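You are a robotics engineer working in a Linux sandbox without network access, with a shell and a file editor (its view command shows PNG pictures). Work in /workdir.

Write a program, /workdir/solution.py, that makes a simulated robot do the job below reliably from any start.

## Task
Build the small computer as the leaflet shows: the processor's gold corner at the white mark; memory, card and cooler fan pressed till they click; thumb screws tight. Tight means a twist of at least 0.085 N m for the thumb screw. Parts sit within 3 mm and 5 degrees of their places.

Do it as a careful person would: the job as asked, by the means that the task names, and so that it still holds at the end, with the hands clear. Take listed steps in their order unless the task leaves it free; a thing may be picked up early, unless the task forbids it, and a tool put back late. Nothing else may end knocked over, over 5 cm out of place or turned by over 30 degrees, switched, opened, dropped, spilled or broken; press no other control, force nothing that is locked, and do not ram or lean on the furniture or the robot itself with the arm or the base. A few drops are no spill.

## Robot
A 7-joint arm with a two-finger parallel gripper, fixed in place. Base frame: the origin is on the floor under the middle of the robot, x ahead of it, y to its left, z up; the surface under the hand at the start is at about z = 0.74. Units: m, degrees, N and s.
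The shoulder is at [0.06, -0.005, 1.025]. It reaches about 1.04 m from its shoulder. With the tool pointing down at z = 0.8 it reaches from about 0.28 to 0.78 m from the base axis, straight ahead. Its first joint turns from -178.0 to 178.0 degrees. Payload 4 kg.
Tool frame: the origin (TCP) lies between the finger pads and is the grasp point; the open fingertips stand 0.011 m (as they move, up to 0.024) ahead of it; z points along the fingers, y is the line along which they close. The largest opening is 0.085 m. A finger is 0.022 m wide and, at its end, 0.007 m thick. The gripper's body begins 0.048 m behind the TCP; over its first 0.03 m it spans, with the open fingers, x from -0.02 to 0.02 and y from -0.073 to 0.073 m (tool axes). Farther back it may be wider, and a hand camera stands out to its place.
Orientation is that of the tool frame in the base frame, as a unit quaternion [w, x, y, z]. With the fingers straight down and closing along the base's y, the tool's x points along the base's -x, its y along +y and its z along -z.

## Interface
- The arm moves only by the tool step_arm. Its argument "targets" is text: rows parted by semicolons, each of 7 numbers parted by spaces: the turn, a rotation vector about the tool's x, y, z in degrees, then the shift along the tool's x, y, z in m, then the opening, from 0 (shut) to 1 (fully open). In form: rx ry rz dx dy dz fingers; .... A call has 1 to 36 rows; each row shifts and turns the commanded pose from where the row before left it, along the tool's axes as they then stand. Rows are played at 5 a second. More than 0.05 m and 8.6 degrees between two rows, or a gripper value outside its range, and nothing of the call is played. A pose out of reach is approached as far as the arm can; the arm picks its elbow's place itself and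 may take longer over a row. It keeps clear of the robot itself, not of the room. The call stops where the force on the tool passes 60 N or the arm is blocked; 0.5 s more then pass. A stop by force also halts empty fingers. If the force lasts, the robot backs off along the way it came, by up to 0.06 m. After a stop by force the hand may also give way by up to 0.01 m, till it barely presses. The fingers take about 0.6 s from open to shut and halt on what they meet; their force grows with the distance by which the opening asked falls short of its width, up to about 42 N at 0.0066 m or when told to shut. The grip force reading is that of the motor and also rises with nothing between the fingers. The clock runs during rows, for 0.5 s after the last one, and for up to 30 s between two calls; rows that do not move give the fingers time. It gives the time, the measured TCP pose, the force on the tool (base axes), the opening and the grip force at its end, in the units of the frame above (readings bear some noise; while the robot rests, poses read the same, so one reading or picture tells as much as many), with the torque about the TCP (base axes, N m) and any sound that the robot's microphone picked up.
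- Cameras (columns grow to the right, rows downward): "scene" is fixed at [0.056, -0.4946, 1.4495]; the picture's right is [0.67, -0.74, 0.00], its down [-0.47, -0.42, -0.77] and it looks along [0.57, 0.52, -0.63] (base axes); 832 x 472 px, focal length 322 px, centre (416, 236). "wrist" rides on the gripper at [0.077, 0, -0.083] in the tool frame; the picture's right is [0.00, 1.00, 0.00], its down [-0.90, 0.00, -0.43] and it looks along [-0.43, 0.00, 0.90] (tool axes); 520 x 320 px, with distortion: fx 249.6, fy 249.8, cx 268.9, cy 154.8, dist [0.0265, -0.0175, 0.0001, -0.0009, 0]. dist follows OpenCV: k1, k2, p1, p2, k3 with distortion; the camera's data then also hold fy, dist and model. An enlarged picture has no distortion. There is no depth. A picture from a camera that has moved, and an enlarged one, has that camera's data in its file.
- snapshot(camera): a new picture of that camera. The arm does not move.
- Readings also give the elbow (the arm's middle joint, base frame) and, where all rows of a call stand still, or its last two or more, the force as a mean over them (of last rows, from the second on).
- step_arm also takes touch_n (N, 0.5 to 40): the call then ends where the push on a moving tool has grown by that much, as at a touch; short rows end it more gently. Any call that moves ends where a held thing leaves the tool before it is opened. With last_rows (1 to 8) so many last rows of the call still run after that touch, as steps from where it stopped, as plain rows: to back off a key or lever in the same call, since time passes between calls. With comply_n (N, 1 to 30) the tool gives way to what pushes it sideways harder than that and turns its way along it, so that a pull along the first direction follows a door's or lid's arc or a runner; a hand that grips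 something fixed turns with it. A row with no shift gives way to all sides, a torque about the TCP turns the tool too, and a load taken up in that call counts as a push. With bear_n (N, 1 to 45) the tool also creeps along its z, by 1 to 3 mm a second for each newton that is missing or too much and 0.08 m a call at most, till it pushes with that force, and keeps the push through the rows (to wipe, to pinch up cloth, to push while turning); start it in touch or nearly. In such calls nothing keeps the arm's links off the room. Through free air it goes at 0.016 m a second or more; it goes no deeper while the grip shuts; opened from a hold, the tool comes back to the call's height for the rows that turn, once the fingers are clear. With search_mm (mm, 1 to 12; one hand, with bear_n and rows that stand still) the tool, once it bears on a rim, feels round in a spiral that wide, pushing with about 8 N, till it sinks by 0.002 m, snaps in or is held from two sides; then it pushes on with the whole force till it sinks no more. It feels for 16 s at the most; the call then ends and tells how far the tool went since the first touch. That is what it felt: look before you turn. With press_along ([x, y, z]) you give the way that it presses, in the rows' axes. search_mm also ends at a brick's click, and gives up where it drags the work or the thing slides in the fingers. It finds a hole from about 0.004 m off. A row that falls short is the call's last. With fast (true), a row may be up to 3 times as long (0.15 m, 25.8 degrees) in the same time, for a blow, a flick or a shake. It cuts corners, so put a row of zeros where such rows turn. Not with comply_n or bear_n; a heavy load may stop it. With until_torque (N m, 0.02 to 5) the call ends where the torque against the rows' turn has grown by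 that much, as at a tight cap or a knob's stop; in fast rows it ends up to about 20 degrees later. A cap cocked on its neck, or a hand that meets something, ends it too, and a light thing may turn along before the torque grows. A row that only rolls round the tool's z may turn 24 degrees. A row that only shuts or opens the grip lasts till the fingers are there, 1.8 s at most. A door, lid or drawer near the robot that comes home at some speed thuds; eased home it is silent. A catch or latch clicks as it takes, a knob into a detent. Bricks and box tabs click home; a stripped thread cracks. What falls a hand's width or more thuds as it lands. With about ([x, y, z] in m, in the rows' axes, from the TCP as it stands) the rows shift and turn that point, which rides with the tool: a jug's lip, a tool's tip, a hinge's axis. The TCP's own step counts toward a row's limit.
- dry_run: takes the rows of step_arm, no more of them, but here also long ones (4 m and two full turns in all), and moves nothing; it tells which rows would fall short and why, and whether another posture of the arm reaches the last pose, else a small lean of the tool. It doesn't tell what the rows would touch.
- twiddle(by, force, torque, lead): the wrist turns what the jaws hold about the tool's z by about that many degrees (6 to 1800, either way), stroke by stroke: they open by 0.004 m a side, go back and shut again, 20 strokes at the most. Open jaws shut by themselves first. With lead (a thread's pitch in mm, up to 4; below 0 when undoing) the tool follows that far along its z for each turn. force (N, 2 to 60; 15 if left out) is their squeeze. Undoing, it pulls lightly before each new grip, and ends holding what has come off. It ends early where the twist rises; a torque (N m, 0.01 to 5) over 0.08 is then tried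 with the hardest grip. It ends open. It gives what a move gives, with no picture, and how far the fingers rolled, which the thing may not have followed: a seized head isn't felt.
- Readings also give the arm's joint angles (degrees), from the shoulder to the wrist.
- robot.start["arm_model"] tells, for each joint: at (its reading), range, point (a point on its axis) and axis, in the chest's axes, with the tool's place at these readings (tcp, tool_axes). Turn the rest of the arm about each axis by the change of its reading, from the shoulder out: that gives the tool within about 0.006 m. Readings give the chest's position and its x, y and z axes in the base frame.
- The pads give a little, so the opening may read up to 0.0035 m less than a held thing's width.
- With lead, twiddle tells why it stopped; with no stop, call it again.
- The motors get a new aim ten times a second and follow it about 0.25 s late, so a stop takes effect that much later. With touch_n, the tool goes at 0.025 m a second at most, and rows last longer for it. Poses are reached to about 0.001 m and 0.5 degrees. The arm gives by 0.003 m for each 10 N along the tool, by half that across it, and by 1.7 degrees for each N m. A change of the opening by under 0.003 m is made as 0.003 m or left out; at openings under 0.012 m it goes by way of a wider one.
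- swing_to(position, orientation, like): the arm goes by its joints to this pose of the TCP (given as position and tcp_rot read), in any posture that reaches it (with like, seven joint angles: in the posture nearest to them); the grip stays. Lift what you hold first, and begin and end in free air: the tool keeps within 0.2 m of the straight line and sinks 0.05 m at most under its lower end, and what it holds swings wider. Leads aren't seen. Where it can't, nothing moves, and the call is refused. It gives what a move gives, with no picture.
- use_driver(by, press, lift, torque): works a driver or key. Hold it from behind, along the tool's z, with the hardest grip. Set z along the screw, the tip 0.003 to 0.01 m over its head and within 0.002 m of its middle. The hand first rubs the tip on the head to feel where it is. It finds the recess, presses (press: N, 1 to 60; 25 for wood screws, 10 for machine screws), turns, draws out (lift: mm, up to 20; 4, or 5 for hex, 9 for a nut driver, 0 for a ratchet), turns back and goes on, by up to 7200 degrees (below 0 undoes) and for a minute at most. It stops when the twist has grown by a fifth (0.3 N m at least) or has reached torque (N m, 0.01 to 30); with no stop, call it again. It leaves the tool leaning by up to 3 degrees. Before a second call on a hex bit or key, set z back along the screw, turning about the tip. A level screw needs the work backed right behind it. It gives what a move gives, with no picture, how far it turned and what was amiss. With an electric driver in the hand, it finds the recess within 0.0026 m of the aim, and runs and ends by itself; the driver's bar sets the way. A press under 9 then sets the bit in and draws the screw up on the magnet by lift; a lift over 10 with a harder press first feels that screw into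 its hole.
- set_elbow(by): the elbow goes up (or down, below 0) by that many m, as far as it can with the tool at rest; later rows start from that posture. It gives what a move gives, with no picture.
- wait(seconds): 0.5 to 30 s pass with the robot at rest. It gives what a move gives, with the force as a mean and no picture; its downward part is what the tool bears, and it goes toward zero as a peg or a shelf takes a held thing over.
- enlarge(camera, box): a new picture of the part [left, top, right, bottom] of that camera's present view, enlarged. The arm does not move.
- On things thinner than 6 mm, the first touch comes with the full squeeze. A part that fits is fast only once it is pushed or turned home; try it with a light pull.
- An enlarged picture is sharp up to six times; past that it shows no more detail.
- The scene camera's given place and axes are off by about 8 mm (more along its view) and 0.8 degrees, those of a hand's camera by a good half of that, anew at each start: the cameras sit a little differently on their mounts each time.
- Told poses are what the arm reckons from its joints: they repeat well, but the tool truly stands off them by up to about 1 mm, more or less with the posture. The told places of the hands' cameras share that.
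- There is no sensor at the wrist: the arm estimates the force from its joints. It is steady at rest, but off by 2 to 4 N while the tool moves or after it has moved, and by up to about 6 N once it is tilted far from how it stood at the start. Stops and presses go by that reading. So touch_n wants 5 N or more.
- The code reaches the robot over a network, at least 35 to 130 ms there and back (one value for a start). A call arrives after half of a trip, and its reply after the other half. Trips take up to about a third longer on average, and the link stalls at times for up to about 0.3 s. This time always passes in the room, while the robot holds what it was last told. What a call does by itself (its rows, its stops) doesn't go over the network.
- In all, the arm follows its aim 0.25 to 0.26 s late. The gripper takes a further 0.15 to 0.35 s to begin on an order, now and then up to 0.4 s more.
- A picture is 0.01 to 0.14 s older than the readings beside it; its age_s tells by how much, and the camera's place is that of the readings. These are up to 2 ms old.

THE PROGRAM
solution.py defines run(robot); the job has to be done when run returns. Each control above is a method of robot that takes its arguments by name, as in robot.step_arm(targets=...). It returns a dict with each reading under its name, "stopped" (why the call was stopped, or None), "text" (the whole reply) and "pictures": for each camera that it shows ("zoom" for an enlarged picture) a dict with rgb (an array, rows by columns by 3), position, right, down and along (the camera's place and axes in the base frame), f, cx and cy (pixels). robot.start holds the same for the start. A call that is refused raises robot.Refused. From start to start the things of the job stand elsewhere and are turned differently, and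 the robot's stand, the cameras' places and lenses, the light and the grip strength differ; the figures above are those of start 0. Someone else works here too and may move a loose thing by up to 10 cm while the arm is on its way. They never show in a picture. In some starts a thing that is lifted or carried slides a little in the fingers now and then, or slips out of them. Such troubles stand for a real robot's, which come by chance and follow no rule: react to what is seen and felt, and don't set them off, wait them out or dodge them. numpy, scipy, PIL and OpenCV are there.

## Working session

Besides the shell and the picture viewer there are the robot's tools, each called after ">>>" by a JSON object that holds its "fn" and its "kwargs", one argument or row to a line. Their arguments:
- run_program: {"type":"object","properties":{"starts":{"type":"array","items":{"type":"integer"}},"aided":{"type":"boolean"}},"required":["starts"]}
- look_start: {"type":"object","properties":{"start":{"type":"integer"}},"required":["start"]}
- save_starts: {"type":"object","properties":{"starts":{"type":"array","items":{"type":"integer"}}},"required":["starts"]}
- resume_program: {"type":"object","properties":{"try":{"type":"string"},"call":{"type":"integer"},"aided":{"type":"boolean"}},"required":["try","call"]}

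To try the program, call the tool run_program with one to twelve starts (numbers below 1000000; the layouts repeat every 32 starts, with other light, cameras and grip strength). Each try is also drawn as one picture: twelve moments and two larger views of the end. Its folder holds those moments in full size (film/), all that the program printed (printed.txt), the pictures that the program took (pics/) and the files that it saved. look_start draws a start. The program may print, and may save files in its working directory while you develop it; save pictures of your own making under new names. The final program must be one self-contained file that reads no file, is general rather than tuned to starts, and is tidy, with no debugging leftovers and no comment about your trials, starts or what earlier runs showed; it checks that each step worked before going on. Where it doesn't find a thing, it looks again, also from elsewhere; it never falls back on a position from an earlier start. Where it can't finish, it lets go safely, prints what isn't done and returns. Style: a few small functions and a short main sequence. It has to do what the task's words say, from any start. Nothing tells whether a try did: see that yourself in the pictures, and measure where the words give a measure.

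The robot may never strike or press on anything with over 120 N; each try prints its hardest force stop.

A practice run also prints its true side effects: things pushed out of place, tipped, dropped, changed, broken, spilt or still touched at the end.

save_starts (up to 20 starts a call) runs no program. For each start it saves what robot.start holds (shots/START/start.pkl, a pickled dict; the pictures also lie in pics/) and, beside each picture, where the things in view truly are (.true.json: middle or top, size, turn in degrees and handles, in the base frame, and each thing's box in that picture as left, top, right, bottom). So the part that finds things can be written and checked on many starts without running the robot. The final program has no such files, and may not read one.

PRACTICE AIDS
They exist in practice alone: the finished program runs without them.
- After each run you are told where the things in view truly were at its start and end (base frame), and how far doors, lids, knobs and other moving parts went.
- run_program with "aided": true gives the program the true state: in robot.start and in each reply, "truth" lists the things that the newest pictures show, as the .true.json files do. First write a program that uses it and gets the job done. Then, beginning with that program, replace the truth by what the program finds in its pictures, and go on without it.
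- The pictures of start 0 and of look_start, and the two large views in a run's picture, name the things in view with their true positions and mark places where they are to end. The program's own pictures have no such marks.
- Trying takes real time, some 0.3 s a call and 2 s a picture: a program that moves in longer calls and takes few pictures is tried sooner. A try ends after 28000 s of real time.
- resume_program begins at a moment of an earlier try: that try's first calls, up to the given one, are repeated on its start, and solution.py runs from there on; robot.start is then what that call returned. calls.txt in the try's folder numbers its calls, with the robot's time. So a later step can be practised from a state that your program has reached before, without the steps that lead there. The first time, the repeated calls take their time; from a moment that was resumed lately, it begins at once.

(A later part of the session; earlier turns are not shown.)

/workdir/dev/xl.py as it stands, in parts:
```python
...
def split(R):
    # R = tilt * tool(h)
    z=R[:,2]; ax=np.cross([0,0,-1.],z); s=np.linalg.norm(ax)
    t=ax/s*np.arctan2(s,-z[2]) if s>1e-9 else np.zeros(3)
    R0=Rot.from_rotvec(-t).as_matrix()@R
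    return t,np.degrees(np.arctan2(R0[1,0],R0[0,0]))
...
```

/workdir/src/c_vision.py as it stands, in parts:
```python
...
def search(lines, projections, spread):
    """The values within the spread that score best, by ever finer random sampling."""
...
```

```bash
cd /workdir && cat src/g_lost.py
```

```text
# ---------------------------------------------------------------- finding a part that fell

Aspects = namedtuple("Aspects", "directions spots normals shades area points across length")
HUES = np.array([[1 / 3, 1 / 3, 1 / 3], [1, -1, 0], [0.5, 0.5, -1]], np.float32).T
QUARTER_TURNS = np.array([frame(0, 0, 0, *turn) for turn in Rotation.create_group("O").as_rotvec(degrees=True)])
SAMPLES, UNKNOWN_SHADE = 120, 8.0


def palette_of(name):
    return np.unique([solid.colour for solid in KINDS[name].solids], axis=0)


@lru_cache(None)
def aspects_of(name):
    """How a part looks from many directions: spots on its faces and points on its edges, about its middle."""
    solids = placed(KINDS[name].solids, frame(*-middle_of(KINDS[name].solids)))
    picks, aspects = np.arange(SAMPLES) * 0.618034 % 1, []
    for k, height in enumerate(np.linspace(-0.995, 0.995, 200)):
        camera = frame(rz=137.508 * k) @ frame(ry=np.degrees(np.arccos(height))) @ frame(rz=23) @ frame(z=400, rx=180)
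        view = plain_view(camera, norm(corners(solids), axis=1).max())
        seen = view.pixels(corners(solids, inv(camera)))
        rays = view.rays(pixel_grid(seen.min(0), seen.max(0), 50))
        depth, colour, normal = trace([(solids, frame())], camera, rays)
        hits, line = np.flatnonzero(depth < np.inf), outline(view, solids, frame(), spacing=5)
        apart = np.sort(np.unique(np.round(line.points @ camera[:3, :2] / 2), axis=0, return_index=True)[1])
        some, few = (indices[(picks * len(indices)).astype(int)] for indices in (hits, apart))
        shades = norm(colour[some, None] / shading(normal[some, None]) - palette_of(name), axis=2).argmin(1)
        aspects.append((-camera[:3, 2], moved(camera, rays[some] * depth[some, None]).T, normal[some].T, shades,
                        len(hits) * np.ptp(seen, axis=0).prod(), line.points[few].T, camera[:3, :2] @ line.across[few].T, len(apart)))
    aspects = Aspects(*(np.array(field, np.float32) for field in zip(*aspects)))
    return aspects._replace(area=aspects.area / aspects.area.max(), length=aspects.length / aspects.length.max())


def shade_of(rgb):
    """Brightness and two measures of hue, in a scale where a change of light is a shift."""
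    return np.log(np.asarray(rgb, np.float32) + 20) @ HUES


def likelihood(seen, usual, spread):
    return 1 / spread.prod(-1) / (1 + (((seen - usual) / spread) ** 2).sum(-1) / 5) ** 4


def leeway(shade):
    return [0.22, 0.025, 0.025] + [0, 0.12, 0.12] * norm(shade[..., 1:], axis=-1, keepdims=True)


def explained(seen, colour, clear):
    """How well each pixel goes with the others that should show the same known surface."""
    usual, spread, surfaces = shade_of(colour), np.zeros(seen.shape), colour.round() @ [1, 500, 250000]
    for surface in np.unique(surfaces):
        these = surfaces == surface
        shade = usual[these][0]
        misses = seen[these & clear] - shade
        misses = np.r_[misses[norm(misses / leeway(shade), axis=1) < 3], np.outer([-1, 0, 1] * 10, leeway(shade))]
        usual[these] += np.median(misses, 0)
        spread[these] = 1.5 * np.median(abs(misses - np.median(misses, 0)), 0) + [0.03, 0.01, 0.01]
    return np.max([likelihood(seen, np.roll(usual, shift, (0, 1)), np.roll(spread, shift, (0, 1)))
                   for shift in product((-1, 0, 1), repeat=2)], 0)


class Clues:
    """The edges in a picture, and where it shows one of a part's colours rather than the things known to be there."""

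    def __init__(self, picture, name, things):
        self.picture, self.aspects = picture, aspects_of(name)
        columns, rows = np.array(picture.rgb.shape[1::-1]) // 2
        rays = picture.rays(np.stack(np.meshgrid(range(columns), range(rows)), -1).reshape(-1, 2) * 2 + 0.5)
        depth, colour, _ = (np.reshape(field, (rows, columns, -1)) for field in trace(things, picture.pose, rays))
        hidden = trace(picture.blockers, picture.pose, rays)[0].reshape(rows, columns) <= depth[..., 0]
        clear = cv2.dilate(hidden.astype(np.uint8), None, iterations=2, borderValue=1) == 0
        self.depth = np.where(clear, cv2.dilate(depth, None) + 4, 0)
        rgb = picture.rgb[:2 * rows, :2 * columns]
        seen = shade_of(cv2.resize(rgb, (columns, rows), interpolation=cv2.INTER_AREA))
        seen -= np.median((seen - shade_of(colour))[clear], 0)
        known = explained(seen, colour, clear) + UNKNOWN_SHADE
        self.gains = np.array([np.clip(np.log(likelihood(seen, shade, leeway(shade)) / known) / 2, -1, 1) * clear
                               for colour in palette_of(name) for shade in shade_of([0.55 * colour, colour])], np.float32)
        self.edges = edge_field(np.log(cv2.GaussianBlur(rgb, (0, 0), 0.6) + 30))

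    def blur(self, width):
        """Spreads the clues over so many mm."""
        pixels = max(width * self.picture.focal / 700, 0.4)
        self.colours = np.array([cv2.GaussianBlur(gain, (0, 0), pixels) for gain in self.gains])
        self.field = cv2.GaussianBlur(self.edges, (0, 0), pixels) * np.sqrt(1 + pixels)

    def spots(self, views, points):
        """The rows and columns where points appear, and whether they are in sight."""
        points = views[:, :3, :3] @ points + views[:, :3, 3:]
        u, v = (np.clip((points[:, k] / points[:, 2] * self.picture.focal + self.picture.centre[k] + 0.5) / 2, 0, side - 1).astype(int)
                for k, side in enumerate(self.depth.shape[::-1]))
        return v, u, points[:, 2] < self.depth[v, u]

    def scores(self, poses, count, lenience):
        """How much better the picture is explained with the part's middle in each pose, by so many of its points."""
        views, aspects = (inv(self.picture.pose) @ poses).astype(np.float32), self.aspects
        k = (np.einsum("nji,nj->ni", views[:, :3, :3], -views[:, :3, 3]) @ aspects.directions.T).argmax(1)
        v, u, shows = self.spots(views, aspects.spots[k, :, :count])
        lit = (poses[:, 2:3, :3].astype(np.float32) @ aspects.normals[k, :, :count])[:, 0] > 0.6
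        colours = (self.colours[2 * aspects.shades[k, :count].astype(int) + lit, v, u] + lenience) * shows
        v, u, shows = self.spots(views, aspects.points[k, :, :count])
        x, y = np.moveaxis(views[:, :2, :3] @ aspects.across[k, :, :count], 1, 0)
        edges = (self.field[v, u, 0] * (x * x - y * y) + self.field[v, u, 1] * 2 * x * y) * shows
        return colours.mean(1) * aspects.area[k] + 2 * (1 - lenience) * edges.mean(1) * aspects.length[k]


class Ground:
    """The height of what a part may rest on, round a point. Into its own stand the part may also sink."""

    def __init__(self, things, stand, point, radius):
        self.low, side = point[:2] - radius, int(radius)
        rays = np.c_[pixel_grid([-radius / 1e6] * 2, [radius / 1e6] * 2, side) * [1, -1], np.ones(side ** 2)]
        firm = [([solid for solid in solids if all(solid is not other for other in stand)], pose) for solids, pose in things]
        under, over = (np.maximum(1e6 - trace(some, frame(*point[:2], 1e6, rx=180), rays)[0], TABLE_Z).reshape(side, side)
                       for some in (firm, things))
        self.under, self.over = cv2.erode(under, None), cv2.dilate(over, None, iterations=2)

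    def settled(self, poses, points):
        """The poses, raised or lowered so that the points neither sink into the ground nor float over it."""
        spots = poses[:, :3, :3] @ points.T + poses[:, :3, 3:]
        u, v = (np.clip((spots[:, k] - self.low[k]) / 2, 0, len(self.under) - 1).astype(int) for k in (0, 1))
        poses[:, 2, 3] += np.clip(0, (self.under[v, u] - spots[:, 2]).max(1) - 2, (self.over[v, u] - spots[:, 2]).max(1) + 2)
        return poses


def varied(poses, shifts, turns):
    poses = poses.copy()
    poses[:, :3, :3] = Rotation.from_rotvec(turns, degrees=True).as_matrix() @ poses[:, :3, :3]
    poses[:, :3, 3] += shifts
    return poses


def likely_poses(name, pictures, things, fellows, last, radius=170):
    """The poses round its last one, and off its fellows' middles, in which a part best explains the pictures."""
    solids, random = KINDS[name].solids, np.random.default_rng(0)
    middle, sides = frame(*middle_of(solids)), np.ptp(extent(solids), axis=0)
    size = np.sqrt(np.sort(sides)[1:].prod()) * 1.5
    strides = np.array([(sides + size) / 4, 75 * size / np.sqrt(sides @ sides - sides ** 2)])
    last, outside = last @ middle, corners(solids, inv(middle))
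    clues = [Clues(picture, name, things) for picture in pictures]
    ground = Ground(things, KINDS[name].stand, last[:3, 3], radius + size)
    feet = np.r_[aspects_of(name).spots[::3, :, 7], outside[np.unique((random.normal(size=(200, 3)) @ outside.T).argmax(1))]]

    def rate(poses, width):
        for clue in clues:
            clue.blur(width * size / 2)
        batches = [ground.settled(batch, feet) for batch in np.array_split(poses, 1 + len(poses) // 500)]
        scores = [np.mean([clue.scores(batch, 40 if width > 0.1 else SAMPLES, max(6 * width - 0.3, 0)) for clue in clues], 0)
                  for batch in batches]
        return np.concatenate(scores) - sum(norm(poses[:, :3, 3] - fellow, axis=1) < 8 for fellow in fellows)

    def climb(poses, widths, share):
        """Improves each pose by ever smaller random steps, going on with a share of them each time."""
        for width in np.geomspace(*widths, 20):
            tries = np.repeat(poses, 24, 0)
            steps = random.normal(size=(len(tries), 2, 3)) * random.choice([0, 0.5, 1.5], (len(tries), 2, 3)) * width * strides
            steps[::24] = 0
            tries = varied(tries, *np.einsum("nij,nkj->kni", tries[:, :3, :3], steps))
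            scores = rate(tries, width).reshape(-1, 24)
            order = np.argsort(-scores.max(1))[:int(share * len(poses)) + 1]
            poses, scores = tries[24 * order + scores.argmax(1)[order]], scores.max(1)[order]
        return distinct(name, poses[scores > scores[0] - 0.4]), scores[0]

    count = 50000
    anyhow = varied(QUARTER_TURNS[random.integers(24, size=count)], last[:3, 3] + random.uniform(-radius, radius, (count, 3)),
                    random.normal(size=(count, 3)) * random.choice([2, 25], (count, 1)))
    anyhow = varied(anyhow, 0, random.uniform(-180, 180, (count, 1)) * [0, 0, 1])
    alike = varied(np.tile(last, (count // 4, 1, 1)), *random.standard_t(3, (2, count // 4, 3)) * [[[10]], [[5]]])
    twins = [turn for turn in QUARTER_TURNS if np.allclose(extent(solids, turn @ inv(middle)), extent(solids, inv(middle)), 0.4)]
    seeds = [pose @ turn for poses, keep, width in ((anyhow, 350, 0.2), (alike, 50, 0.06))
             for pose in climb(poses[np.argsort(-rate(poses, width))[:keep]], (width, 0.025), 0.89)[0][:2] for turn in twins]
    poses, score = climb(np.array(seeds * 4), (0.06, 0.006), 1)
    return [pose @ inv(middle) for pose in poses[:10]], score


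def turn_between(name, pose, other):
    """By how many degrees two poses of a part differ."""
    return min(norm(offsets(inv(other) @ pose @ turn)[3:]) for turn in turns_of(name))


def distinct(name, poses):
    chosen = []
    for pose in poses:
        if all(turn_between(name, pose, other) > 20 or norm((pose - other)[:3, 3]) > 10 for other in chosen):
            chosen.append(pose)
    return chosen


def colour_gains(picture, solids, poses, things):
    """For each of a part's possible poses, the area that it explains better than the known things do, and all that it covers."""
    seen = np.concatenate([corners(solids, inv(picture.pose) @ pose) for pose in poses])
    low, high = picture.pixels(seen).min(0), picture.pixels(seen).max(0)
    pixels = pixel_grid(low - 20, high + 20, 160)
    pixels = pixels[picture.inside(pixels, 1)]
    pixels = pixels[trace(picture.blockers, picture.pose, picture.rays(pixels))[0] > seen[:, 2].min()]
    if len(pixels) < 500:
        return np.zeros((2, len(poses)))
    depth, behind, _ = trace(things, picture.pose, picture.rays(pixels))
    depths, colours, _ = map(np.array, zip(*(trace([(solids, pose)], picture.pose, picture.rays(pixels)) for pose in poses)))
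    shades = shade_of(sampled(cv2.GaussianBlur(picture.rgb, (0, 0), 0.8), pixels[None])[0])
    usual = shade_of([behind, *np.where((depths < depth)[..., None], colours, behind)])
    misses = (shades - usual - np.median(shades - usual, (0, 1))) / (2 * leeway(usual))
    hits = (1 / (1 + (misses ** 2).sum(2))).sum(1)
    return np.array([hits[1:] - hits[0], (depths < depth).sum(1)]) * (high - low + 40).prod() * (seen[:, 2].mean() / picture.focal / 160) ** 2


def best_pose(name, pictures, things, poses, last):
    """Of a part's possible poses, the one that close pictures bear out best, in doubt the one most like its last.

    Also gives the share of its edges, and that of its area, which speak for it.
    """
    solids = KINDS[name].solids
    middle, sides = frame(*middle_of(solids)), np.ptp(extent(solids), axis=0)
    spread = [2, 2, 2, *230 / np.sqrt(sides @ sides - sides ** 2)]
    poses, matches = zip(*(fit(pictures, solids, pose, spread, things, pose @ middle) for pose in poses))
    gains, areas = np.mean([colour_gains(picture, solids, poses, things) for picture in pictures], 0)
    _dbg.append((gains, areas, np.array(matches), poses))  #D
    merits = gains - [turn_between(name, pose, last) / 30 for pose in poses]
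    best = np.argmax(np.where(np.array(matches) > max(matches) - 0.12, merits, -np.inf))
    again = fit(pictures, solids, poses[best], spread, things, poses[best] @ middle)
    return *max(again, (poses[best], matches[best]), key=lambda result: result[1]), gains[best] / (areas[best] + 1)


def at_rest(name, pose):
    """The pose, made level if it nearly is, and brought to the table, the case's floor or the stand if it is nearly there."""
    if name == "thumb screw":
        pose = pose @ frame(rz=np.degrees(np.arctan2(-pose[2, 1], -pose[2, 0])))
    kind, axis = KINDS[name], pose[:3, abs(pose[2, :3]).argmax()]
    middle, tilt = extent(kind.solids, pose).mean(0), np.degrees(np.cross(axis, [0, 0, np.sign(axis[2])]))
    pose = frame(*middle, *tilt * (norm(tilt) < 2)) @ frame(*-middle) @ pose
    levels = np.array([TABLE_Z, FLOOR_Z, TABLE_Z + extent(kind.solids, kind.seats[0])[0, 2]])
    gap = min(levels - extent(kind.solids, pose)[0, 2], key=abs)
    return raised(pose, gap * (abs(gap) < 2))


def look_round(bench, point, radius):
    """Pictures of the space round a point from several sides, other ones each time."""
    arm, pictures = bench.arm, []
    here = frame(*point, rz=bearing(point) + np.random.uniform(-25, 25))
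    arm.go(raised(arm.tool, np.clip(LOOK_Z - arm.tool[2, 3], 0, 60)), rest=0)
    arm.opening = FULL_OPENING
    for offset in ((0, -170, 0), (-130, 0, 0), (0, 170, 0), (110, 0, 0)):
        spot = np.clip(moved(inv(bench.case) @ here, offset), [-420, -230, -8], [520, 100, -8])
        bench.travel(view_pose(moved(bench.case, spot), point), rest=3)
        pictures.append(arm.look(corners([box(-radius, radius, -radius, radius, -20, 20, GREY)], here), 0))
        pictures[-1].blockers.append((LEAFLET_SPACE, bench.leaflet))
    return pictures


def refit_lots(bench, pictures, spot):
    """Corrects the poses of the lots round a spot, which a falling part may have pushed."""
    for lot in bench.lots:
        if lot.pose is not None and lot.solids() and norm(lot.pose[:3, 3] - spot) < 160:
            pose, match = refit(pictures, lot.solids(), lot.pose, bench.things(but=lot)[:-1])
            if match > 0.5:
                lot.pose = raised(pose, TABLE_Z - pose[2, 3])


def find_lost(bench, name):
    """Looks for a part that is loose, where it last was and then all over the bench, and notes it as a lot."""
    solids = KINDS[name].solids
    middle, radius = middle_of(solids), norm(np.ptp(extent(solids), axis=0)) / 2
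    fellows, last = [moved(pose, middle) for pose in bench.poses_of(name)], moved(bench.lost, middle)
    elsewhere = sorted(moved(bench.case, [(*spot, 17) for spot in SURVEY_SPOTS]), key=lambda spot: norm(spot - last))
    for spot in [np.r_[last[:2], TABLE_Z + 25], *elsewhere]:
        wide = look_round(bench, spot, 140)
        refit_lots(bench, wide, spot)
        things = [*bench.things()[:-1], (TABLE_TOP, bench.case)]
        poses, score = likely_poses(name, wide, things, fellows, frame(*spot - last) @ bench.lost)
        note("   likely", len(poses), score)  #D
        if score > 0.25:
            close = look_round(bench, moved(poses[0], middle), radius + 15)
            poses += [bench.lost] * int(norm(moved(poses[0], middle) - last) < 20)
            pose, match, share = best_pose(name, close, things, poses, bench.lost)
            note("   share", share)  #D
            _dump(bench, name, wide, close, pose, match)  #D
            if match > 0.3 and match * share > 0.03:
                bench.lost, ground = None, frame(*pose[:2, 3], TABLE_Z)
                bench.lots.insert(0, Lot(name, ground, [inv(ground) @ at_rest(name, pose)]))
                return
    raise Trouble("it was not found")


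def locate(bench, name):
    """The lot that holds the next part of this kind. One that is missing from the kit is looked for as a loose one."""
    if bench.lost is not None:
        find_lost(bench, name)
    lot = next(lot for lot in bench.lots if lot.name == name and lot.seats)
    known = lot.pose
    for shift in ((0, 0), (60, -50), (-50, 50), (30, 80)):
        if lot.pose is None:
            survey(bench, shift)
        if lot.loose or lot.pose is not None and inspect(bench, lot):
            return lot
    lot.pose, bench.lost = known, (bench.case if known is None else known) @ lot.seats.pop()
    return locate(bench, name)
```

```bash
cd /workdir && cat dev/e8.py dev/wrap.py dev/pf.py dev/sub.py dev/cl.sh dev/ov.sh dev/fs.sh | cut -c1-240
```

```text
# practice drops with recovery: the first carry of the chosen steps lets go on the way
_ins8, _inst8, _tig8 = insert, install, tighten
_L['dropped'] = set()
def insert(bench, step):
    arm = bench.arm; k0 = _L['k'] - 1
    if k0 in CFG.get('drop', ()) and k0 not in _L['dropped']:
        _L['dropped'].add(k0); rng = np.random.default_rng(int(arm.lens['f'] * 1000) + CFG.get('seed', 0) + 77 * k0)
        poses = arm.path(bench.route(raised(bench.goal(step) @ inv(bench.held), step.entry + 20))); n = len(poses)
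        k = int(rng.integers(1, max(n - 5, 2))); rows = [offsets(inv(a) @ b) for a, b in zip(poses, poses[1:])]
        tilt = np.r_[0, 0, 0, rng.normal() * 3, rng.normal() * 3, 0]
        arm.play(rows[:k - 1] + [rows[k - 1] + tilt * (norm(tilt) + norm(rows[k - 1][3:]) < 8)])
        arm.opening = min(arm.width + 14, FULL_OPENING); arm.play(rows[k:k + 4] + [STILL] * 2)
        note('   dropped at row', k, 'of', n); raise Slipped('practice')
    return _ins8(bench, step)
def tighten(bench, slide):
    if CFG.get('tight'): return _tig8(bench, slide)
    bench.arm.call('twiddle', by=200, force=15, lead=1.0); return True
def install(bench, step):
    k = _L['k']
    if step.host not in [n for n, _, _ in bench.built] or step.name == 'heatsink' and 'processor' not in [n for n, _, _ in bench.built]: _L['k'] += 1; return
    try: return _inst8(bench, step)
    except Trouble as t:
        note('GAVE UP', k, repr(t)); print('gave up', k, step.name); bench.lost = None; bench.load = []; bench.lots = [l for l in bench.lots if not l.loose]


# ======== DEV ONLY ========
import os, sys, time, pickle, traceback, inspect as _insp, json
np.set_printoptions(suppress=True, linewidth=220, precision=2)
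cv2.setNumThreads(1)
_L = {'f': None, 'n': 0, 'pic': 0, 'truth': {}, 't': 0}
_dbg = []
def note(*a):
    if _L['f'] is None: _L['f'] = open('log.txt', 'w')
    print(*[np.round(x, 2) if isinstance(x, (float, np.ndarray, np.floating)) else x for x in a], file=_L['f'], flush=True)
_fit = fit
def fit(pictures, solids, pose, spread, around=(), pivot=None):
    t = time.process_time(); q, m = _fit(pictures, solids, pose, spread, around, pivot); who = _insp.stack(0)[1].function
    if who.startswith('<'): who = _insp.stack(0)[2].function
    if who == 'refit': who = _insp.stack(0)[3].function + ('*' if spread[0] > 10 else '')
    _L['pic'] += 1
    if who != 'best_pose': note('   fit#%d' % _L['pic'], who, 'd', offsets(inv(pose) @ q), 'm', m, 'cpu %.1f' % (time.process_time() - t))
    if who not in ('survey', 'confirm', 'sight_pads', 'best_pose'):
        ims, pks = [], []; tup = lambda S: [tuple(s) for s in S]
        for p in pictures:
            l = outline(p, solids, q, around, 6); im = p.rgb[..., ::-1].astype(np.uint8).copy()
            if len(l.points):
                uv = p.pixels(moved(inv(p.pose) @ q, l.points)); g, w = edge_gaps(l, uv, 1.2)
                for u, k in zip(uv, w): cv2.circle(im, (int(u[0] * 16), int(u[1] * 16)), 13, (0, 255, 0) if k > .4 else (255, 0, 255), -1, cv2.LINE_AA, 4)
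            ims.append(cv2.resize(im, (520, 320))); pk = dict(p.__dict__); pk['rgb'] = p.rgb.astype(np.uint8); pk['blockers'] = [(tup(S), w) for S, w in p.blockers]; pks.append(pk)
        os.makedirs('fits', exist_ok=True); cv2.imwrite('fits/%03d.jpg' % _L['pic'], np.hstack(ims))
        pickle.dump((pks, tup(solids), pose, spread, [(tup(S), w) for S, w in around], q, m), open('fits/%03d.pkl' % _L['pic'], 'wb'))
    return q, m
_ce = colour_errors
def colour_errors(*a):
    e = _ce(*a); note('   colour_errors', e); return e
_pg = plan_move
def plan_move(bench, step, lot, seat, moves):
    t = time.process_time(); p = _pg(bench, step, lot, seat, moves); h = p.step.host
    note('   plan', h if isinstance(h, str) else ('STAND' if h.stand else 'TABLE', p.step.place[2, :3].round(1)), 'hold', p.hold[:3, 3], p.hold[:3, 2], 'lean %.0f %.0f' % (lean_of(lot.pose @ seat @ p.hold), lean_of(bench.goal(p.step) @ p.ho
NAMES={'mainboard':'small mainboard','power unit':'slim power unit','memory':'blue memory module','thumb screw':'thumb screw','cooler fan':'cooler fan','processor':'new processor','cage':'twin drive cage','drive':'small hard drive','card':'
def _pk(p):
    d = dict(p.__dict__); d['rgb'] = p.rgb.astype(np.uint8); d['blockers'] = [([tuple(s) for s in S], w) for S, w in p.blockers]; return d
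def _true(name, near):
    for n in sorted(_L['truth'], reverse=True)[:6]:
        c = [t for t in _L['truth'][n] if t['name'] == NAMES[name]]
        if c: return sorted(c, key=lambda t: (t['tilt'] < 5 and any(norm(1000 * np.array(t['centre']) - q) < 6 for q in _L.get('known', ())), norm(1000 * np.array(t['centre'][:2]) - near[:2])))[0]
def _draw(p, solids, q, around=()):
    l = outline(p, solids, q, around, 5); im = p.rgb[..., ::-1].astype(np.uint8).copy()
    if len(l.points):
        uv = p.pixels(moved(inv(p.pose) @ q, l.points)); g, w = edge_gaps(l, uv, 1.2)
        for u, k in zip(uv, w): cv2.circle(im, (int(u[0] * 16), int(u[1] * 16)), 13, (0, 255, 0) if k > .4 else (255, 0, 255), -1, cv2.LINE_AA, 4)
    return cv2.resize(im, (520, 320))
def _dump(bench, name, wide, close, pose, match):
    S = KINDS[name].solids; c = moved(pose, extent(S).mean(0)); _L['dump'] = _L.get('dump', 0) + 1; t = _true(name, c)
    note('   FOUND', _L['dump'], name, moved(inv(bench.case), c).round(0), 'up', pose[2, :3].round(2), 'm', match, t and ('true off', (1000 * np.array(t['centre']) - c).round(1), 'tilt', t['tilt'], round(np.degrees(np.arccos(pose[2, 2]))), 
    cv2.imwrite('found%02d.jpg' % _L['dump'], np.hstack([_draw(p, S, pose, bench.things()[:-1]) for p in close[:2]]))
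    pickle.dump(dict(name=name, lost=bench.lost, wide=[_pk(p) for p in wide], near=[_pk(p) for p in close], truth=t, case=bench.case, pose=pose, things=[([tuple(s) for s in S], w) for S, w in bench.things()]), open('lost%02d.pkl' % _L['dump
_fl = find_lost
def find_lost(bench, name):
    _save(bench, _L['k'] - 1, 'find%02d.pkl' % (_L.get('dump', 0) + 1)); note('   SEARCH', _L.get('dump', 0) + 1, 'after call', _L['n']); return _fl(bench, name)
class Spy:
    def __init__(s, robot): s.robot = robot; s.start = robot.start; s.Refused = robot.Refused
    def __getattr__(s, name):
        def call(**k):
            who = [f.function for f in _insp.stack(0)[2:8]]
            r = getattr(s.robot, name)(**k); _L['n'] += 1
            for t in r.get('truth') or []: _L['truth'].setdefault(_L['n'], []).append({a: b for a, b in t.items() if 'box' not in a})
            if 'position' in r:
                _L['t'] = r.get('time', _L['t']); extra = {a: b for a, b in k.items() if a not in ('targets', 'position', 'orientation', 'like', 'press_along')}
                odd = [l for l in r['text'].split('\n') if not l.split(':')[0] in ('time', 'position', 'tcp_rot', 'wrist_force', 'moment', 'gripper_width', 'grasp_force', 'joint angles', 'elbow', 'chest position', 'chest axes')]
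                note('  c%d' % _L['n'], '%.0fs' % _L['t'], name if name != 'step_arm' else '<'.join(w for w in who[1:4]), len(k.get('targets', '').split(';')), extra or '', 1000 * np.array(r['position']), 'F', r['wrist_force'], 'M', r['mome
            return r
        return call
def _save(bench, k, file=None):
    a = bench.arm
    pickle.dump(dict(k=k, n=_L['n'], camera=a.camera, mount=a.mount, lens=a.lens, opening=a.opening,
                     bench={key: v for key, v in bench.__dict__.items() if key not in ('arm', 'built', 'lots', 'load')}, lots=[(l.name, l.pose, l.seats, not l.loose) for l in bench.lots], built=[(n, p) for n, _, p in bench.built]), open(fil
_prepare, _install = prepare, install
def prepare(robot):
    if CFG.get('resume'):
        st = pickle.load(open(CFG['resume'], 'rb')); a = Arm.__new__(Arm); a.robot, a.clicked = robot, False
        a.read(robot.wait(seconds=0.5)); a.camera, a.mount, a.lens, a.opening = st['camera'], st['mount'], st['lens'], st['opening']
        bench = Bench(a, None); bench.lots = []
        for n, p, seats, kit in st['lots']: l = Lot(n, p, None if kit or 'lost' not in st['bench'] else seats); l.seats = seats; bench.lots.append(l)
        bench.__dict__.update(st['bench']); bench.case[2, 3] = FLOOR_Z; bench.built = [(n, CASE if n == 'case' else KINDS[n].solids, p) for n, p in st['built']]
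        _L['n'] += st['n']; del STEPS[:st['k']]; _L['k'] = st['k']
    else:
        bench = _prepare(robot); _L['k'] = 0
        note('mount', offsets(bench.arm.mount), 'case', offsets(bench.case), 'leaflet', offsets(inv(bench.case) @ bench.leaflet))
        for l in bench.lots: note('  lot', l.name, None if l.pose is None else offsets(l.pose)[[0, 1, 5]])
    if 'count' in CFG: del STEPS[CFG['count']:]
    return bench
def install(bench, step):
    if _L['k'] in CFG.get('skip', ()): _L['k'] += 1; return
    _L['name'] = step.name; _save(bench, _L['k']); note('== step', _L['k'], step.name, 'after call', _L['n'], 'cpu %.0f' % time.process_time()); _L['k'] += 1
    r = _install(bench, step); _save(bench, _L['k']); return r
_run = run
def run(robot):
    t = time.time(); note('keys', list(robot.start))
    try: _run(Spy(robot))
    except Exception as e:
        note(traceback.format_exc()); print('EXC', repr(e), 'step', _L.get('k'))
    note('END real %.0f cpu %.0f' % (time.time() - t, time.process_time())); pickle.dump(_L['truth'], open('truth.pkl', 'wb'))
# planner on a found part of a run: pf.py RUN:N ...
src=open('/workdir/dev/pl.py').read(); exec(src[:src.rindex('def one')])
def found(run,n):
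    st=pickle.load(open(f'/workdir/runs/{run}/find{n:02d}.pkl','rb')); b=Bench(None,None); b.lots=[]
    for nm,p,seats,kit in st['lots']: l=Lot(nm,p,None if kit else seats); l.seats=seats; b.lots.append(l)
    b.__dict__.update(st['bench']); b.built=[(nm,CASE if nm=='case' else KINDS[nm].solids,p) for nm,p in st['built']]
    d=pickle.load(open(f'/workdir/runs/{run}/lost{n:02d}.pkl','rb')); return b,STEPS[st['k']],at_rest(d['name'],d['pose'])
def why(b,step,P):
    name=step.name; g=frame(*P[:2,3],TABLE_Z); lot=Lot(name,g,[inv(g)@P]); b.lots.insert(0,lot); seat=lot.seats[0]; solids=obstacles(b,lot,seat)
    targets,onward,strains=onward_costs(b,step,lot,seat,0)
    spots=[(t._replace(place=raised(t.place,10)),c) for t,c in zip(targets,onward) if on_table(t)]
    for kind,H in (('plain',holds_of(name)),('rough',rough_holds(name,P,60000))):
        c=strains+onward[:,None] if kind=='plain' else np.array([strain(name,H,b.goal(t))+c for t,c in spots])
        s=strain(name,H,P); ok=np.flatnonzero(np.isfinite(s+c.min(0))); ok=ok[np.argsort((s+c.min(0)+H.costs)[ok])]
        near=[x for x in solids if distance(moved(P,edge_points(KINDS[name].solids)),[x])<20]
        d=np.broadcast_to(distance(pad_points(P@H.tools[ok],H.widths[ok]+3),near),ok.shape); ok2=ok[d>0.3]
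        cl=np.array([min(clearance(w,P@H.tools[k],solids) for w in (H.widths[k],max(H.widths[k]+3,13))) for k in ok2[:1500]])
        print(' ',kind,len(H.costs),'reach',np.isfinite(s).sum(),'onward',len(ok),'tips',len(ok2),'clear',(cl>0.3).sum(),'best',np.round(cl.max(initial=-99),1),'first',np.argmax(cl>0.3) if len(cl) else None)
    b.lots.pop(0)
def load(a):
    if ':' in a: return found(a.split(':')[0],int(a.split(':')[1]))
    b,step=bench_for(int(a)); return b,step,at_rest(step.name,GT(int(a)))
def one(a):
    b,step,P=load(a); t=time.time()
    if os.environ.get('WHY'): print(a,step.name,moved(inv(b.case)@P,extent(KINDS[step.name].solids).mean(0)).round()); why(b,step,P); return ''
    return '%s %s: '%(a,step.name[:6])+' | '.join(chain(b,step,P))+' %.0fs'%(time.time()-t)
if __name__=='__main__':
    with mp.Pool(1 if os.environ.get('WHY') else 2) as pool:
        for r in pool.imap(one,sys.argv[1:]): r and print(r,flush=True)
def sub(f,a,b,n=1):
    f=f if '/' in f else [g for g in __import__('glob').glob('/workdir/src/*.py') if g.split('/')[-1].startswith(f+'_')][0]
    s=open(f).read(); assert a in s,(f,a); open(f,'w').write(s.replace(a,b) if n==0 else s.replace(a,b,n))
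def between(f,a,z,b):
    f=f if '/' in f else [g for g in __import__('glob').glob('/workdir/src/*.py') if g.split('/')[-1].startswith(f+'_')][0]
    s=open(f).read(); i=s.index(a); j=s.index(z,i+1); open(f,'w').write(s[:i]+b+s[j:])
#!/bin/bash
# cl.sh RUN from to [width]: calls in a range
awk -v a=$2 -v b=$3 '/^  c[0-9]+ /{n=substr($1,2)+0} n>=a && n<=b' runs/$1/log.txt | sed -e 's/mean force: \[[^]]*\] *|* *//' -e 's/|* *stops so far.*//' -e 's/joints allow a turn about the tool.s z of: \[[^]]*\]//g' -e 's/j3,7 \[[^]]*\]//'
#!/bin/bash
# ov.sh RUN [from] [to]: overview of plans, finds and troubles
sed -n "/== step ${2:-0} /,\$p" runs/$1/log.txt | sed "/== step ${3:-99} /q" | grep -e "== step" -e "   plan" -e FOUND -e TROUBLE -e "GAVE UP" -e likely -e "^END" -e Error | sed -e 's/  */ /g' -e 's/-0\. /0 /g;s/-0\.\]/0]/g' -e 's/array//g'
#!/bin/bash
# fs.sh RUNPREFIX: unusual stops
for f in runs/$1*/log.txt; do grep "STOP" $f | grep -v -e "as much as was asked" -e "left the tool" -e "torque asked" | sed -e 's/j3,7 \[[^]]*\]//' -e 's/M \[[^]]*\]//' -e 's/joints allow.*//' -e 's/  */ /g' -e "s|^|$(echo $f | sed 's/.*sta
```

```bash
cd /workdir && dev/cl.sh 037_start45 700 716 190 | head -50; echo; dev/cl.sh 037_start48 868 882 190 | head -44
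```

```text
 c700 1490s shift<is_caught<has_entered 6 [490.5 19.7 809.4] F [1.5 1.5 1.8] w 4.7 g 45.2 
 c701 1493s shift<is_caught<has_entered 8 [492.1 19.7 809.6] F [-3.5 2.6 3.9] w 4.7 g 46.6 
 c702 1494s shift<is_caught<has_entered 5 [491.8 19.7 809.6] F [-0.7 2.4 2.3] w 4.7 g 46.3 
travel 1.6
 c703 1496s grip<release 3 [491.8 19.7 808.7] F [-0.1 1.6 0.1] w 13.0 g 0.0 
 c704 1498s go<release 8 [491.6 19.2 833.8] F [-0.2 1.3 0.6] w 13.0 g 0.1 
 c705 1502s go<move<press_from_above 16 [491.5 20.2 845. ] F [0.6 -0.2 -0.6] w 0.0 g 39.7 
 c706 1503s go<move<align 4 [491.8 20. 823.5] F [-1.1 0.7 -0.2] w 0.0 g 39.5 
 c707 1505s shift<press_from_above 13 t6 [492.7 20.1 820.4] F [-0.6 0.4 0.1] w 0.0 g 39.4 STOP stopped in row 7: TOUCH
top [ 0.65 -0.16 -4.82 0.23 -0.11 -0.15]
 c708 1507s shift<press<press_from_above 5 [492.3 20.1 820.5] F [-0.5 0.3 3.1] w 0.0 g 39.1 
 p [0.26 0.2 4.92] [ 0.65 -0.69 3.47]
 c709 1509s shift<press<press_from_above 6 [493. 20.1 820.4] F [-0.9 0.0 9.6] w 0.0 g 39.0 
 p [1.01 0.21 4.82] [ 0.01 -1.02 9.82]
 c710 1511s shift<press<press_from_above 7 [492.7 20.1 820.3] F [-0.7 1.4 16.8] w 0.0 g 38.8 
 p [0.86 0.27 4.72] [ 0.41 0.34 17.14]
 c711 1512s shift<press<press_from_above 7 [492.8 19.8 819.8] F [-0.9 1.0 22.5] w 0.0 g 38.9 
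 p [ 0.94 -0.03 4.22] [ 0.13 0.09 22.99]
 c712 1514s shift<press<press_from_above 7 [492.9 19.8 819.7] F [-1.3 0.6 30.3] w 0.0 g 39.2 
 p [ 1.19 -0.05 4.12] [-0.23 -0.14 30.75]
 c713 1516s shift<press<press_from_above 7 [493.2 19.8 819.7] F [-2.1 0.5 38.3] w 0.0 g 38.6 
 p [ 1.54 -0.01 4.12] [-0.97 -0.29 38.53]
 c714 1518s shift<press<press_from_above 7 [492. 19.2 815.3] F [-1.7 -0.7 0.6] w 0.0 g 39.2 STOP stopped in row 5: the force on the tool passed its limit at 94 N (the readings are from after
 p [ 0.22 -0.6 -0.28] [-0.69 -1.65 0.96]
top [-0.05 0.74 0.28 0.34 0.69 -0.15] True
 c715 1520s shift<press_from_above 7 [492.4 18.7 839.9] F [-1.5 -0.3 -0.8] w 0.0 g 39.1 
 c716 1524s go<move<straighten 16 [492.4 20.6 847.7] F [-0.8 0.8 -0.9] w 13.0 g 0.0 

 c868 1864s go<move<press_from_above 22 [389.3 415.7 845.1] F [0.6 -0.4 0.2] w 0.0 g 37.2 
 c869 1866s go<move<align 4 [388.3 414.5 823.8] F [0.0 -1.2 0.1] w 0.0 g 36.3 
 c870 1867s go<move<align 3 [389.1 414.9 823.8] F [-0.6 -0.1 0.1] w 0.0 g 36.7 
 c871 1869s shift<press_from_above 13 t6 [389.5 415.5 820. ] F [0.4 0.3 0.6] w 0.0 g 36.9 STOP stopped in row 8: TOUCH
top [ 0.59 0.22 -4.42 -0.17 -0.19 -0.15]
 c872 1870s shift<press<press_from_above 5 [389.3 415.3 820. ] F [0.7 -0.1 3.8] w 0.0 g 36.7 
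 p [ 0.3 -0.33 4.42] [ 0.81 -1.05 3.68]
 c873 1872s shift<press<press_from_above 6 [389.8 415.8 820. ] F [0.4 -0.7 8.6] w 0.0 g 36.3 
 p [ 1.05 -0.44 4.42] [ 0.04 -1.13 8.35]
 c874 1874s shift<press<press_from_above 7 [389.3 415.3 819.9] F [0.4 -0.6 14.5] w 0.0 g 36.0 
 p [ 0.48 -0.32 4.32] [ 0.32 -1.13 14.34]
 c875 1876s shift<press<press_from_above 7 [389.3 415.5 819.6] F [0.0 -1.1 19.2] w 0.0 g 35.7 
 p [ 0.63 -0.19 4.02] [-0.18 -1.11 18.78]
 c876 1878s shift<press<press_from_above 7 [389.5 415.8 819.4] F [0.4 -1.9 25.9] w 0.0 g 36.2 
 p [ 1.08 -0.21 3.82] [-0.82 -2.04 25.77]
 c877 1880s shift<press<press_from_above 7 [389.5 415.7 819.4] F [-0.4 -2.2 32.1] w 0.0 g 35.4 
 p [ 1.11 -0.28 3.82] [-1.55 -1.62 31.91]
 c878 1882s shift<press<press_from_above 7 [389.3 415.5 819.3] F [-0.5 -1.7 37.4] w 0.0 g 35.6 
 p [ 0.97 -0.21 3.72] [-1.18 -1.13 37.5 ]
 c879 1884s shift<press<press_from_above 7 [389.5 415.5 819.2] F [-1.0 -1.6 43.2] w 0.0 g 35.7 
 p [ 1.23 -0.33 3.63] [-1.7 -0.77 43.28]
 c880 1886s shift<press<press_from_above 7 [387.7 413.8 814.4] F [0.2 -2.2 3.7] w 0.0 g 35.4 STOP stopped in row 4: the force on the tool passed its limit at 83 N (the readings are from afte
 p [-1.36 -0.01 -1.18] [-1.13 -1.98 3.56]
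top [-1.88 0.17 1.18 -0.01 1.23 -0.2 ] True
 c881 1888s shift<press_from_above 7 [388.6 414.9 838.7] F [-0.9 -0.7 -1.2] w 0.0 g 37.1 
 c882 1892s go<move<straighten 22 [371.4 431.5 842.3] F [-2.1 -2.1 0.2] w 12.8 g 0.0 
```

```bash
cd /workdir && cat > dev/sn.py <<'E'
import glob,re,sys
rows=[]
for f in sorted(glob.glob('runs/0*/log.txt')):
    run=f.split('/')[1]
    if sys.argv[1:] and not any(run.startswith(a) for a in sys.argv[1:]): continue
    if int(run[:3])<28: continue
    step=None; prev=None
    for l in open(f):
        if l.startswith('== step'): step=l.split()[2]+l.split()[3][:4]
        m=re.match(r'  c(\d+) \S+ (\S+) .*?\[\s*([-\d.]+)\s+([-\d.]+)\s+([-\d.]+)\s*\] F \[([^\]]*)\]',l)
        if m:
            F=[float(x) for x in m.group(6).split(',')]; P=[float(m.group(k)) for k in (3,4,5)]
            if 'snap' in l and prev:
                s=re.search(r'limit at (\d+) N',l)
                rows.append((prev[0][2],'top' if 'above' in m.group(2) else 'grip',step,s and int(s.group(1)),round(prev[1][2]-P[2],1),F[2],round((P[0]**2+P[1]**2)**.5),run[:3]+'/'+run[9:]))
            prev=(F,P)
import collections
print(collections.Counter((r[1],r[2]) for r in rows))
print('grip stops',[r for r in rows if r[1]=='grip' and r[3]])
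print('; '.join('%.0f %s %s d%.1f F%.0f r%d'%(r[0],r[2],r[3] or '-',r[4],r[5],r[6]) for r in sorted(r for r in rows if r[1]=='top' and (r[3] or 1)) ) if 0 else '')
for r in sorted((r for r in rows if r[1]=='top'),key=lambda r:r[0]): print('%.0f %s %s d%.1f F%.0f r%d %s'%(r[0],r[2],r[3] or '-',r[4],r[5],r[6],r[7]),end=' | ')
E
python dev/sn.py | cut -c1-5000; grep -h "limit at 94" runs/037_start45/log.txt | cut -c1-900
```

```text
Counter({('top', '6card'): 34, ('grip', '5cool'): 33, ('top', '8memo'): 29, ('top', '7memo'): 28, ('grip', '8memo'): 12, ('grip', '7memo'): 12, ('top', '5cool'): 9, ('grip', '6card'): 6})
grip stops []

17 8memo - d3.6 F24 r568 033/19 | 19 8memo - d5.0 F18 r569 034/40 | 19 7memo - d4.6 F18 r545 031/14 | 20 8memo - d4.6 F18 r522 034/33 | 20 8memo - d4.5 F23 r569 028/7 | 20 8memo - d5.0 F19 r518 034/37 | 20 6card - d0.7 F27 r630 028/1 | 20 8memo - d4.7 F21 r518 028/2 | 20 6card - d0.9 F24 r630 037/50 | 21 7memo - d3.8 F24 r547 033/6 | 21 7memo - d4.3 F20 r541 034/35 | 22 5cool - d0.8 F28 r599 028/1 | 22 7memo - d4.4 F23 r591 034/39 | 22 7memo - d4.5 F21 r594 034/41 | 22 6card - d0.7 F28 r574 037/45 | 22 7memo - d4.4 F25 r541 028/2 | 22 8memo - d4.3 F22 r572 034/41 | 22 7memo - d4.2 F23 r491 031/13 | 22 7memo 60 d3.8 F-1 r591 033/8 | 22 8memo - d4.8 F20 r567 031/7 | 22 8memo - d4.5 F21 r524 034/38 | 23 8memo 60 d4.7 F1 r572 028/12 | 23 7memo - d5.0 F23 r543 037/50 | 23 6card - d1.1 F29 r629 033/1 | 23 8memo - d4.7 F23 r609 034/43 | 23 8memo - d4.4 F22 r522 037/50 | 24 7memo - d4.1 F23 r544 034/33 | 24 6card - d0.7 F29 r613 034/34 | 24 6card - d1.1 F32 r665 028/7 | 24 7memo 60 d3.5 F1 r539 034/37 | 24 7memo - d4.2 F24 r545 031/18 | 24 7memo 60 d4.2 F3 r542 033/5 | 24 6card - d1.0 F32 r614 028/2 | 24 7memo - d5.0 F23 r590 031/17 | 24 5cool - d1.2 F30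 r599 033/1 | 24 6card - d0.7 F31 r631 033/15 | 25 6card - d1.1 F31 r664 028/4 | 25 8memo - d4.3 F26 r525 033/6 | 25 8memo - d4.4 F25 r569 033/8 | 25 8memo 60 d4.2 F2 r569 034/39 | 25 8memo - d4.6 F27 r567 028/4 | 25 7memo - d4.3 F22 r629 031/11 | 25 8memo - d3.8 F25 r609 031/11 | 25 7memo - d4.7 F25 r545 037/46 | 25 6card - d0.9 F31 r631 031/18 | 25 5cool - d1.0 F30 r599 037/47 | 26 7memo 60 d4.7 F3 r545 033/15 | 26 7memo - d4.3 F28 r545 037/47 | 26 6card - d0.7 F33 r665 034/39 | 26 6card - d0.7 F34 r597 028/0 | 26 5cool - d0.8 F31 r598 033/5 | 27 6card - d0.6 F31 r680 037/44 | 27 6card - d0.4 F31 r630 034/33 | 27 8memo - d4.5 F24 r482 036/32 | 28 6card - d0.8 F33 r670 031/17 | 28 7memo - d4.3 F27 r590 037/49 | 28 6card - d0.5 F34 r621 034/35 | 28 6card - d0.9 F34 r678 028/12 | 28 5cool - d1.1 F32 r646 031/16 | 28 6card - d0.6 F33 r621 031/3 | 28 8memo 60 d4.1 F4 r524 031/14 | 28 7memo - d3.8 F30 r594 028/9 | 28 5cool - d1.0 F34 r603 033/6 | 28 6card - d0.4 F34 r670 037/48 | 28 8memo - d4.8 F28 r567 037/49 | 28 7memo - d4.7 F32 r589 028/4 | 28 6card - d1.1 F33 r631 031/14 | 29 6card - d0.6 F34 r631 037/46 | 29 6card - d0.6 F34 r665 033/8 | 29 6card - d1.0 F35 r740 028/10 | 29 6card - d0.4 F38 r614 033/6 | 29 6card - d0.7 F34 r670 033/19 | 29 7memo 60 d4.1 F1 r589 037/51 | 29 6card - d0.6 F33 r615 034/37 | 29 6card - d0.4 F34 r671 037/51 | 30 6card - d1.0 F35 r727 034/43 | 31 6card - d0.5 F37 r617 033/5 | 31 5cool - d0.8 F35 r599 033/15 | 31 6card - d0.5 F34 r726 031/11 | 31 5cool - d0.9 F36 r546 031/13 | 31 8memo - d3.8 F32 r629 034/42 | 31 6card - d0.6 F37 r664 031/7 | 31 6card - d0.3 F36 r665 034/40 | 31 6card - d0.7 F35 r596 034/32 | 32 7memo - d4.9 F31 r541 031/3 | 32 7memo - d4.7 F30 r651 034/42 | 33 8memo 60 d3.9 F0 r468 031/13 | 33 5cool - d0.9 F42 r649 028/9 | 34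 8memo - d4.7 F36 r483 028/0 | 38 7memo - d4.7 F38 r504 028/0 | 38 7memo 94 d4.4 F1 r492 037/45 | 38 8memo 82 d4.9 F4 r629 028/10 | 39 8memo - d4.7 F36 r569 034/36 | 40 7memo - d4.9 F40 r544 028/1 | 42 8memo 78 d4.5 F4 r519 033/5 | 42 8memo - d4.7 F41 r524 033/15 | 43 8memo 83 d4.8 F4 r567 037/48 | 44 6card - d0.6 F49 r613 034/38 | 44 8memo - d4.9 F43 r568 037/51 | 44 7memo - d4.9 F45 r652 028/10 | 
  c714 1518s shift<press<press_from_above 7  [492.   19.2 815.3] F [-1.7, -0.7, 0.6] M [0.13, -0.27, -0.01] w 0.0 g 39.2 j3,7 [22.0, 17.1] STOP stopped in row 5: the force on the tool passed its limit at 94 N (the readings are from after the stop); the commanded pose is now the measured one joints allow a turn about the tool's z of: [230.0, -240.0] | heard: snap | stops so far: 1, the hardest at 94 N | stopped in row 5: the force on the tool passed its limit at 94 N (the readings are from after the stop); the commanded pose is now the measured one
```

```bash
cd /workdir && cat dev/pl.py | cut -c1-220 | head -60; cat dev/pl3.py | cut -c1-220; sed -n 1,25p dev/ev.py | cut -c1-240
```

```text
exec(open('/workdir/dev/ev.py').read().split('def one')[0])
def bench_for(i):
    d=pickle.load(open(FILES[i],'rb')); run=FILES[i].split('/')[-2]; n=d['name']; b=state(run,1); num=int(FILES[i][-6:-4])
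    ks=[k for k,s in enumerate(STEPS) if s.name==n]; k=min(ks,key=lambda k:abs(k-num)) if '026' in run else ks[0 if n=='thumb screw' else -1]
    for j,s in enumerate(STEPS[1:k+1],1):
        lot=next(l for l in b.lots if l.name==s.name and l.seats); lot.give_up(min(lot.seats,key=lambda seat:norm((lot.pose@seat)[:3,3]-SHOULDER)))
        if j<k: b.built.append((s.name,KINDS[s.name].solids,inv(b.case)@b.goal(s)))
    return b,STEPS[k]
def chain(b,step,P,verbose=True):
    out=[]
    for moves in range(6):
        g=frame(*P[:2,3],TABLE_Z); lot=Lot(step.name,g,[inv(g)@P]); b.lots.insert(0,lot)
        try: p=plan_move(b,step,lot,lot.seats[0],moves)
        except Trouble: return out+['FAIL']
        b.lots.pop(0); Q=b.goal(p.step); h=p.step.host
        out.append(('ROUGH%.0f '%p.slack if p.slack else '')+'c%.0f '%p.cost+'%s w%.0f d%.0f %.0f>%.0f%s'%('GOAL' if isinstance(h,str) else 'stand' if h.stand else 'table',p.width,p.depth,lean_of(P@p.hold),lean_of(Q@p.ho
        if isinstance(h,str): return out
        P=Q
        if not h.stand:
            if step.name=='processor' and Q[2,2]>0: P=frame(*Q[:3,3],rz=yaw_of(Q))
            P=raised(P,TABLE_Z-extent(KINDS[step.name].solids,P)[0,2])
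    return out+['LOOP']
def one(i):
    b,step=bench_for(i); P=at_rest(step.name,GT(i)); S=KINDS[step.name].solids; t=time.time()
    pen=distance(moved(P,edge_points(S,3)),[s for t_ in b.things()[:-1] for s in placed(*t_)])
    if pen<-2: return '%d %s overlap'%(i,step.name[:6])
    return '%d %s t%.0f: '%(i,step.name[:6],np.degrees(np.arccos(np.clip(P[2,2],-1,1))))+' | '.join(chain(b,step,P))+' %.0fs'%(time.time()-t)
if __name__=='__main__':
    with mp.Pool(2) as pool:
        for r in pool.imap(one,[int(a) for a in sys.argv[1:]] or sorted(IDS,key=lambda i:pickle.load(open(f'/workdir/tmp/lf/gt{i}.pkl','rb'))[0])): print(r,flush=True)
# every part on every awkward side on all known benches
src=open('/workdir/dev/pl.py').read(); exec(src[:src.rindex('def one')])
RUNS={}
for f in sorted(glob.glob('/workdir/runs/0[2-9]*_start*/state01.pkl')): RUNS[int(f.split('start')[1].split('/')[0])%32]=f.split('/')[-2]
def bench_at(run,k):
    b=state(run,1)
    for j,s in enumerate(STEPS[1:k+1],1):
        lot=next(l for l in b.lots if l.name==s.name and l.seats); lot.give_up(min(lot.seats,key=lambda seat:norm((lot.pose@seat)[:3,3]-SHOULDER)))
        if j<k: b.built.append((s.name,KINDS[s.name].solids,inv(b.case)@b.goal(s)))
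    return b,STEPS[k]
CASES={'screw':(1,frame(ry=90)),'cpu':(3,OVER[0]),'sink':(4,OVER[0]),'cooler':(5,OVER[0]),'card0':(6,ON_X[0]),'card1':(6,ON_X[1]),'mem0':(7,ON_Y[0]),'mem1':(7,ON_Y[1]),'mem2':(8,ON_Y[0]),'psu':(9,ON_X[0]),'cage':(10,ON_X
def two(a):
    s,c=a; k,side=CASES[c]
    try: b,step=bench_at(RUNS[s],k)
    except Exception as e: return s,c,['?']
    spot=list(free_spots(b,60,b.case[:3,3],1))[0]; return s,c,chain(b,step,at_rest(step.name,frame(*spot,rz=37*s)@lying(step.name,side)))
if __name__=='__main__':
    names=sys.argv[1:] or list(CASES)
    with mp.Pool(2) as pool: R=pool.map(two,[(s,c) for c in names for s in sorted(RUNS)],1)
    for c in names: print('%-7s'%c,' '.join('%d:%s'%(s,len(o) if 'GOAL' in o[-1] else o[-1]) for s,d,o in R if d==c))
    pickle.dump(R,open('/workdir/tmp/pl3.pkl','wb'))
exec(open('/workdir/dev/gm.py').read())
def apart(n,A,B,loose=False):
    S=KINDS[n].solids; pts=aspects_of(n).spots[:,:,3]+extent(S).mean(0); T=turns_of(n); m=extent(S).mean(0)
    if n=='case fan': T=[frame(*m)@frame(ry=a)@frame(*-m) for a in (0,90,180,270)]
    if n=='thumb screw': T=[frame(rz=a) for a in range(0,360,5)]
    if n=='processor' and A[2,2]<0: T=[frame(rz=a) for a in (0,90,180,270)]
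    if loose: T=[frame(*m)@np.block([[a,np.zeros((3,1))],[np.zeros((1,3)),1]])@frame(*-m) for a in Rotation.create_group('O').as_matrix()]+T
    return min(norm(moved(A@t,pts)-moved(B,pts),axis=1).mean() for t in T)
IDS=[i for i in range(len(FILES)) if os.path.exists(f'/workdir/tmp/lf/gt{i}.pkl')]
def one(i):
    d=drop(FILES[i]); n=d['name']; S=KINDS[n].solids; G=GT(i); t=time.time()
    poses,sc=likely_poses(n,d['wide'],d['known']+known_before(i),d['lost'],170)
    e=[apart(n,G,p) for p in poses]; k=int(np.argmin(e))
    return i,n,e[0],apart(n,G,poses[0],True),sc[0],k,e[k],sc[k],time.time()-t
if __name__=='__main__':
    with mp.Pool(2) as pool: R=pool.map(one,[int(a) for a in sys.argv[1:]] or IDS,1)
    for r in R:
        if r[2]>3: print('%d %s err %.1f (box %.1f) sc %.2f | nearest #%d err %.1f sc %.2f'%(r[0],r[1][:6],*r[2:8]))
    print('ok<3',sum(r[2]<3 for r in R),'ok<6',sum(r[2]<6 for r in R),'of',len(R),'t %.1f'%np.mean([r[-1] for r in R]),'min sc',sorted(round(r[4],2) for r in R if r[2]<6)[:8])
```

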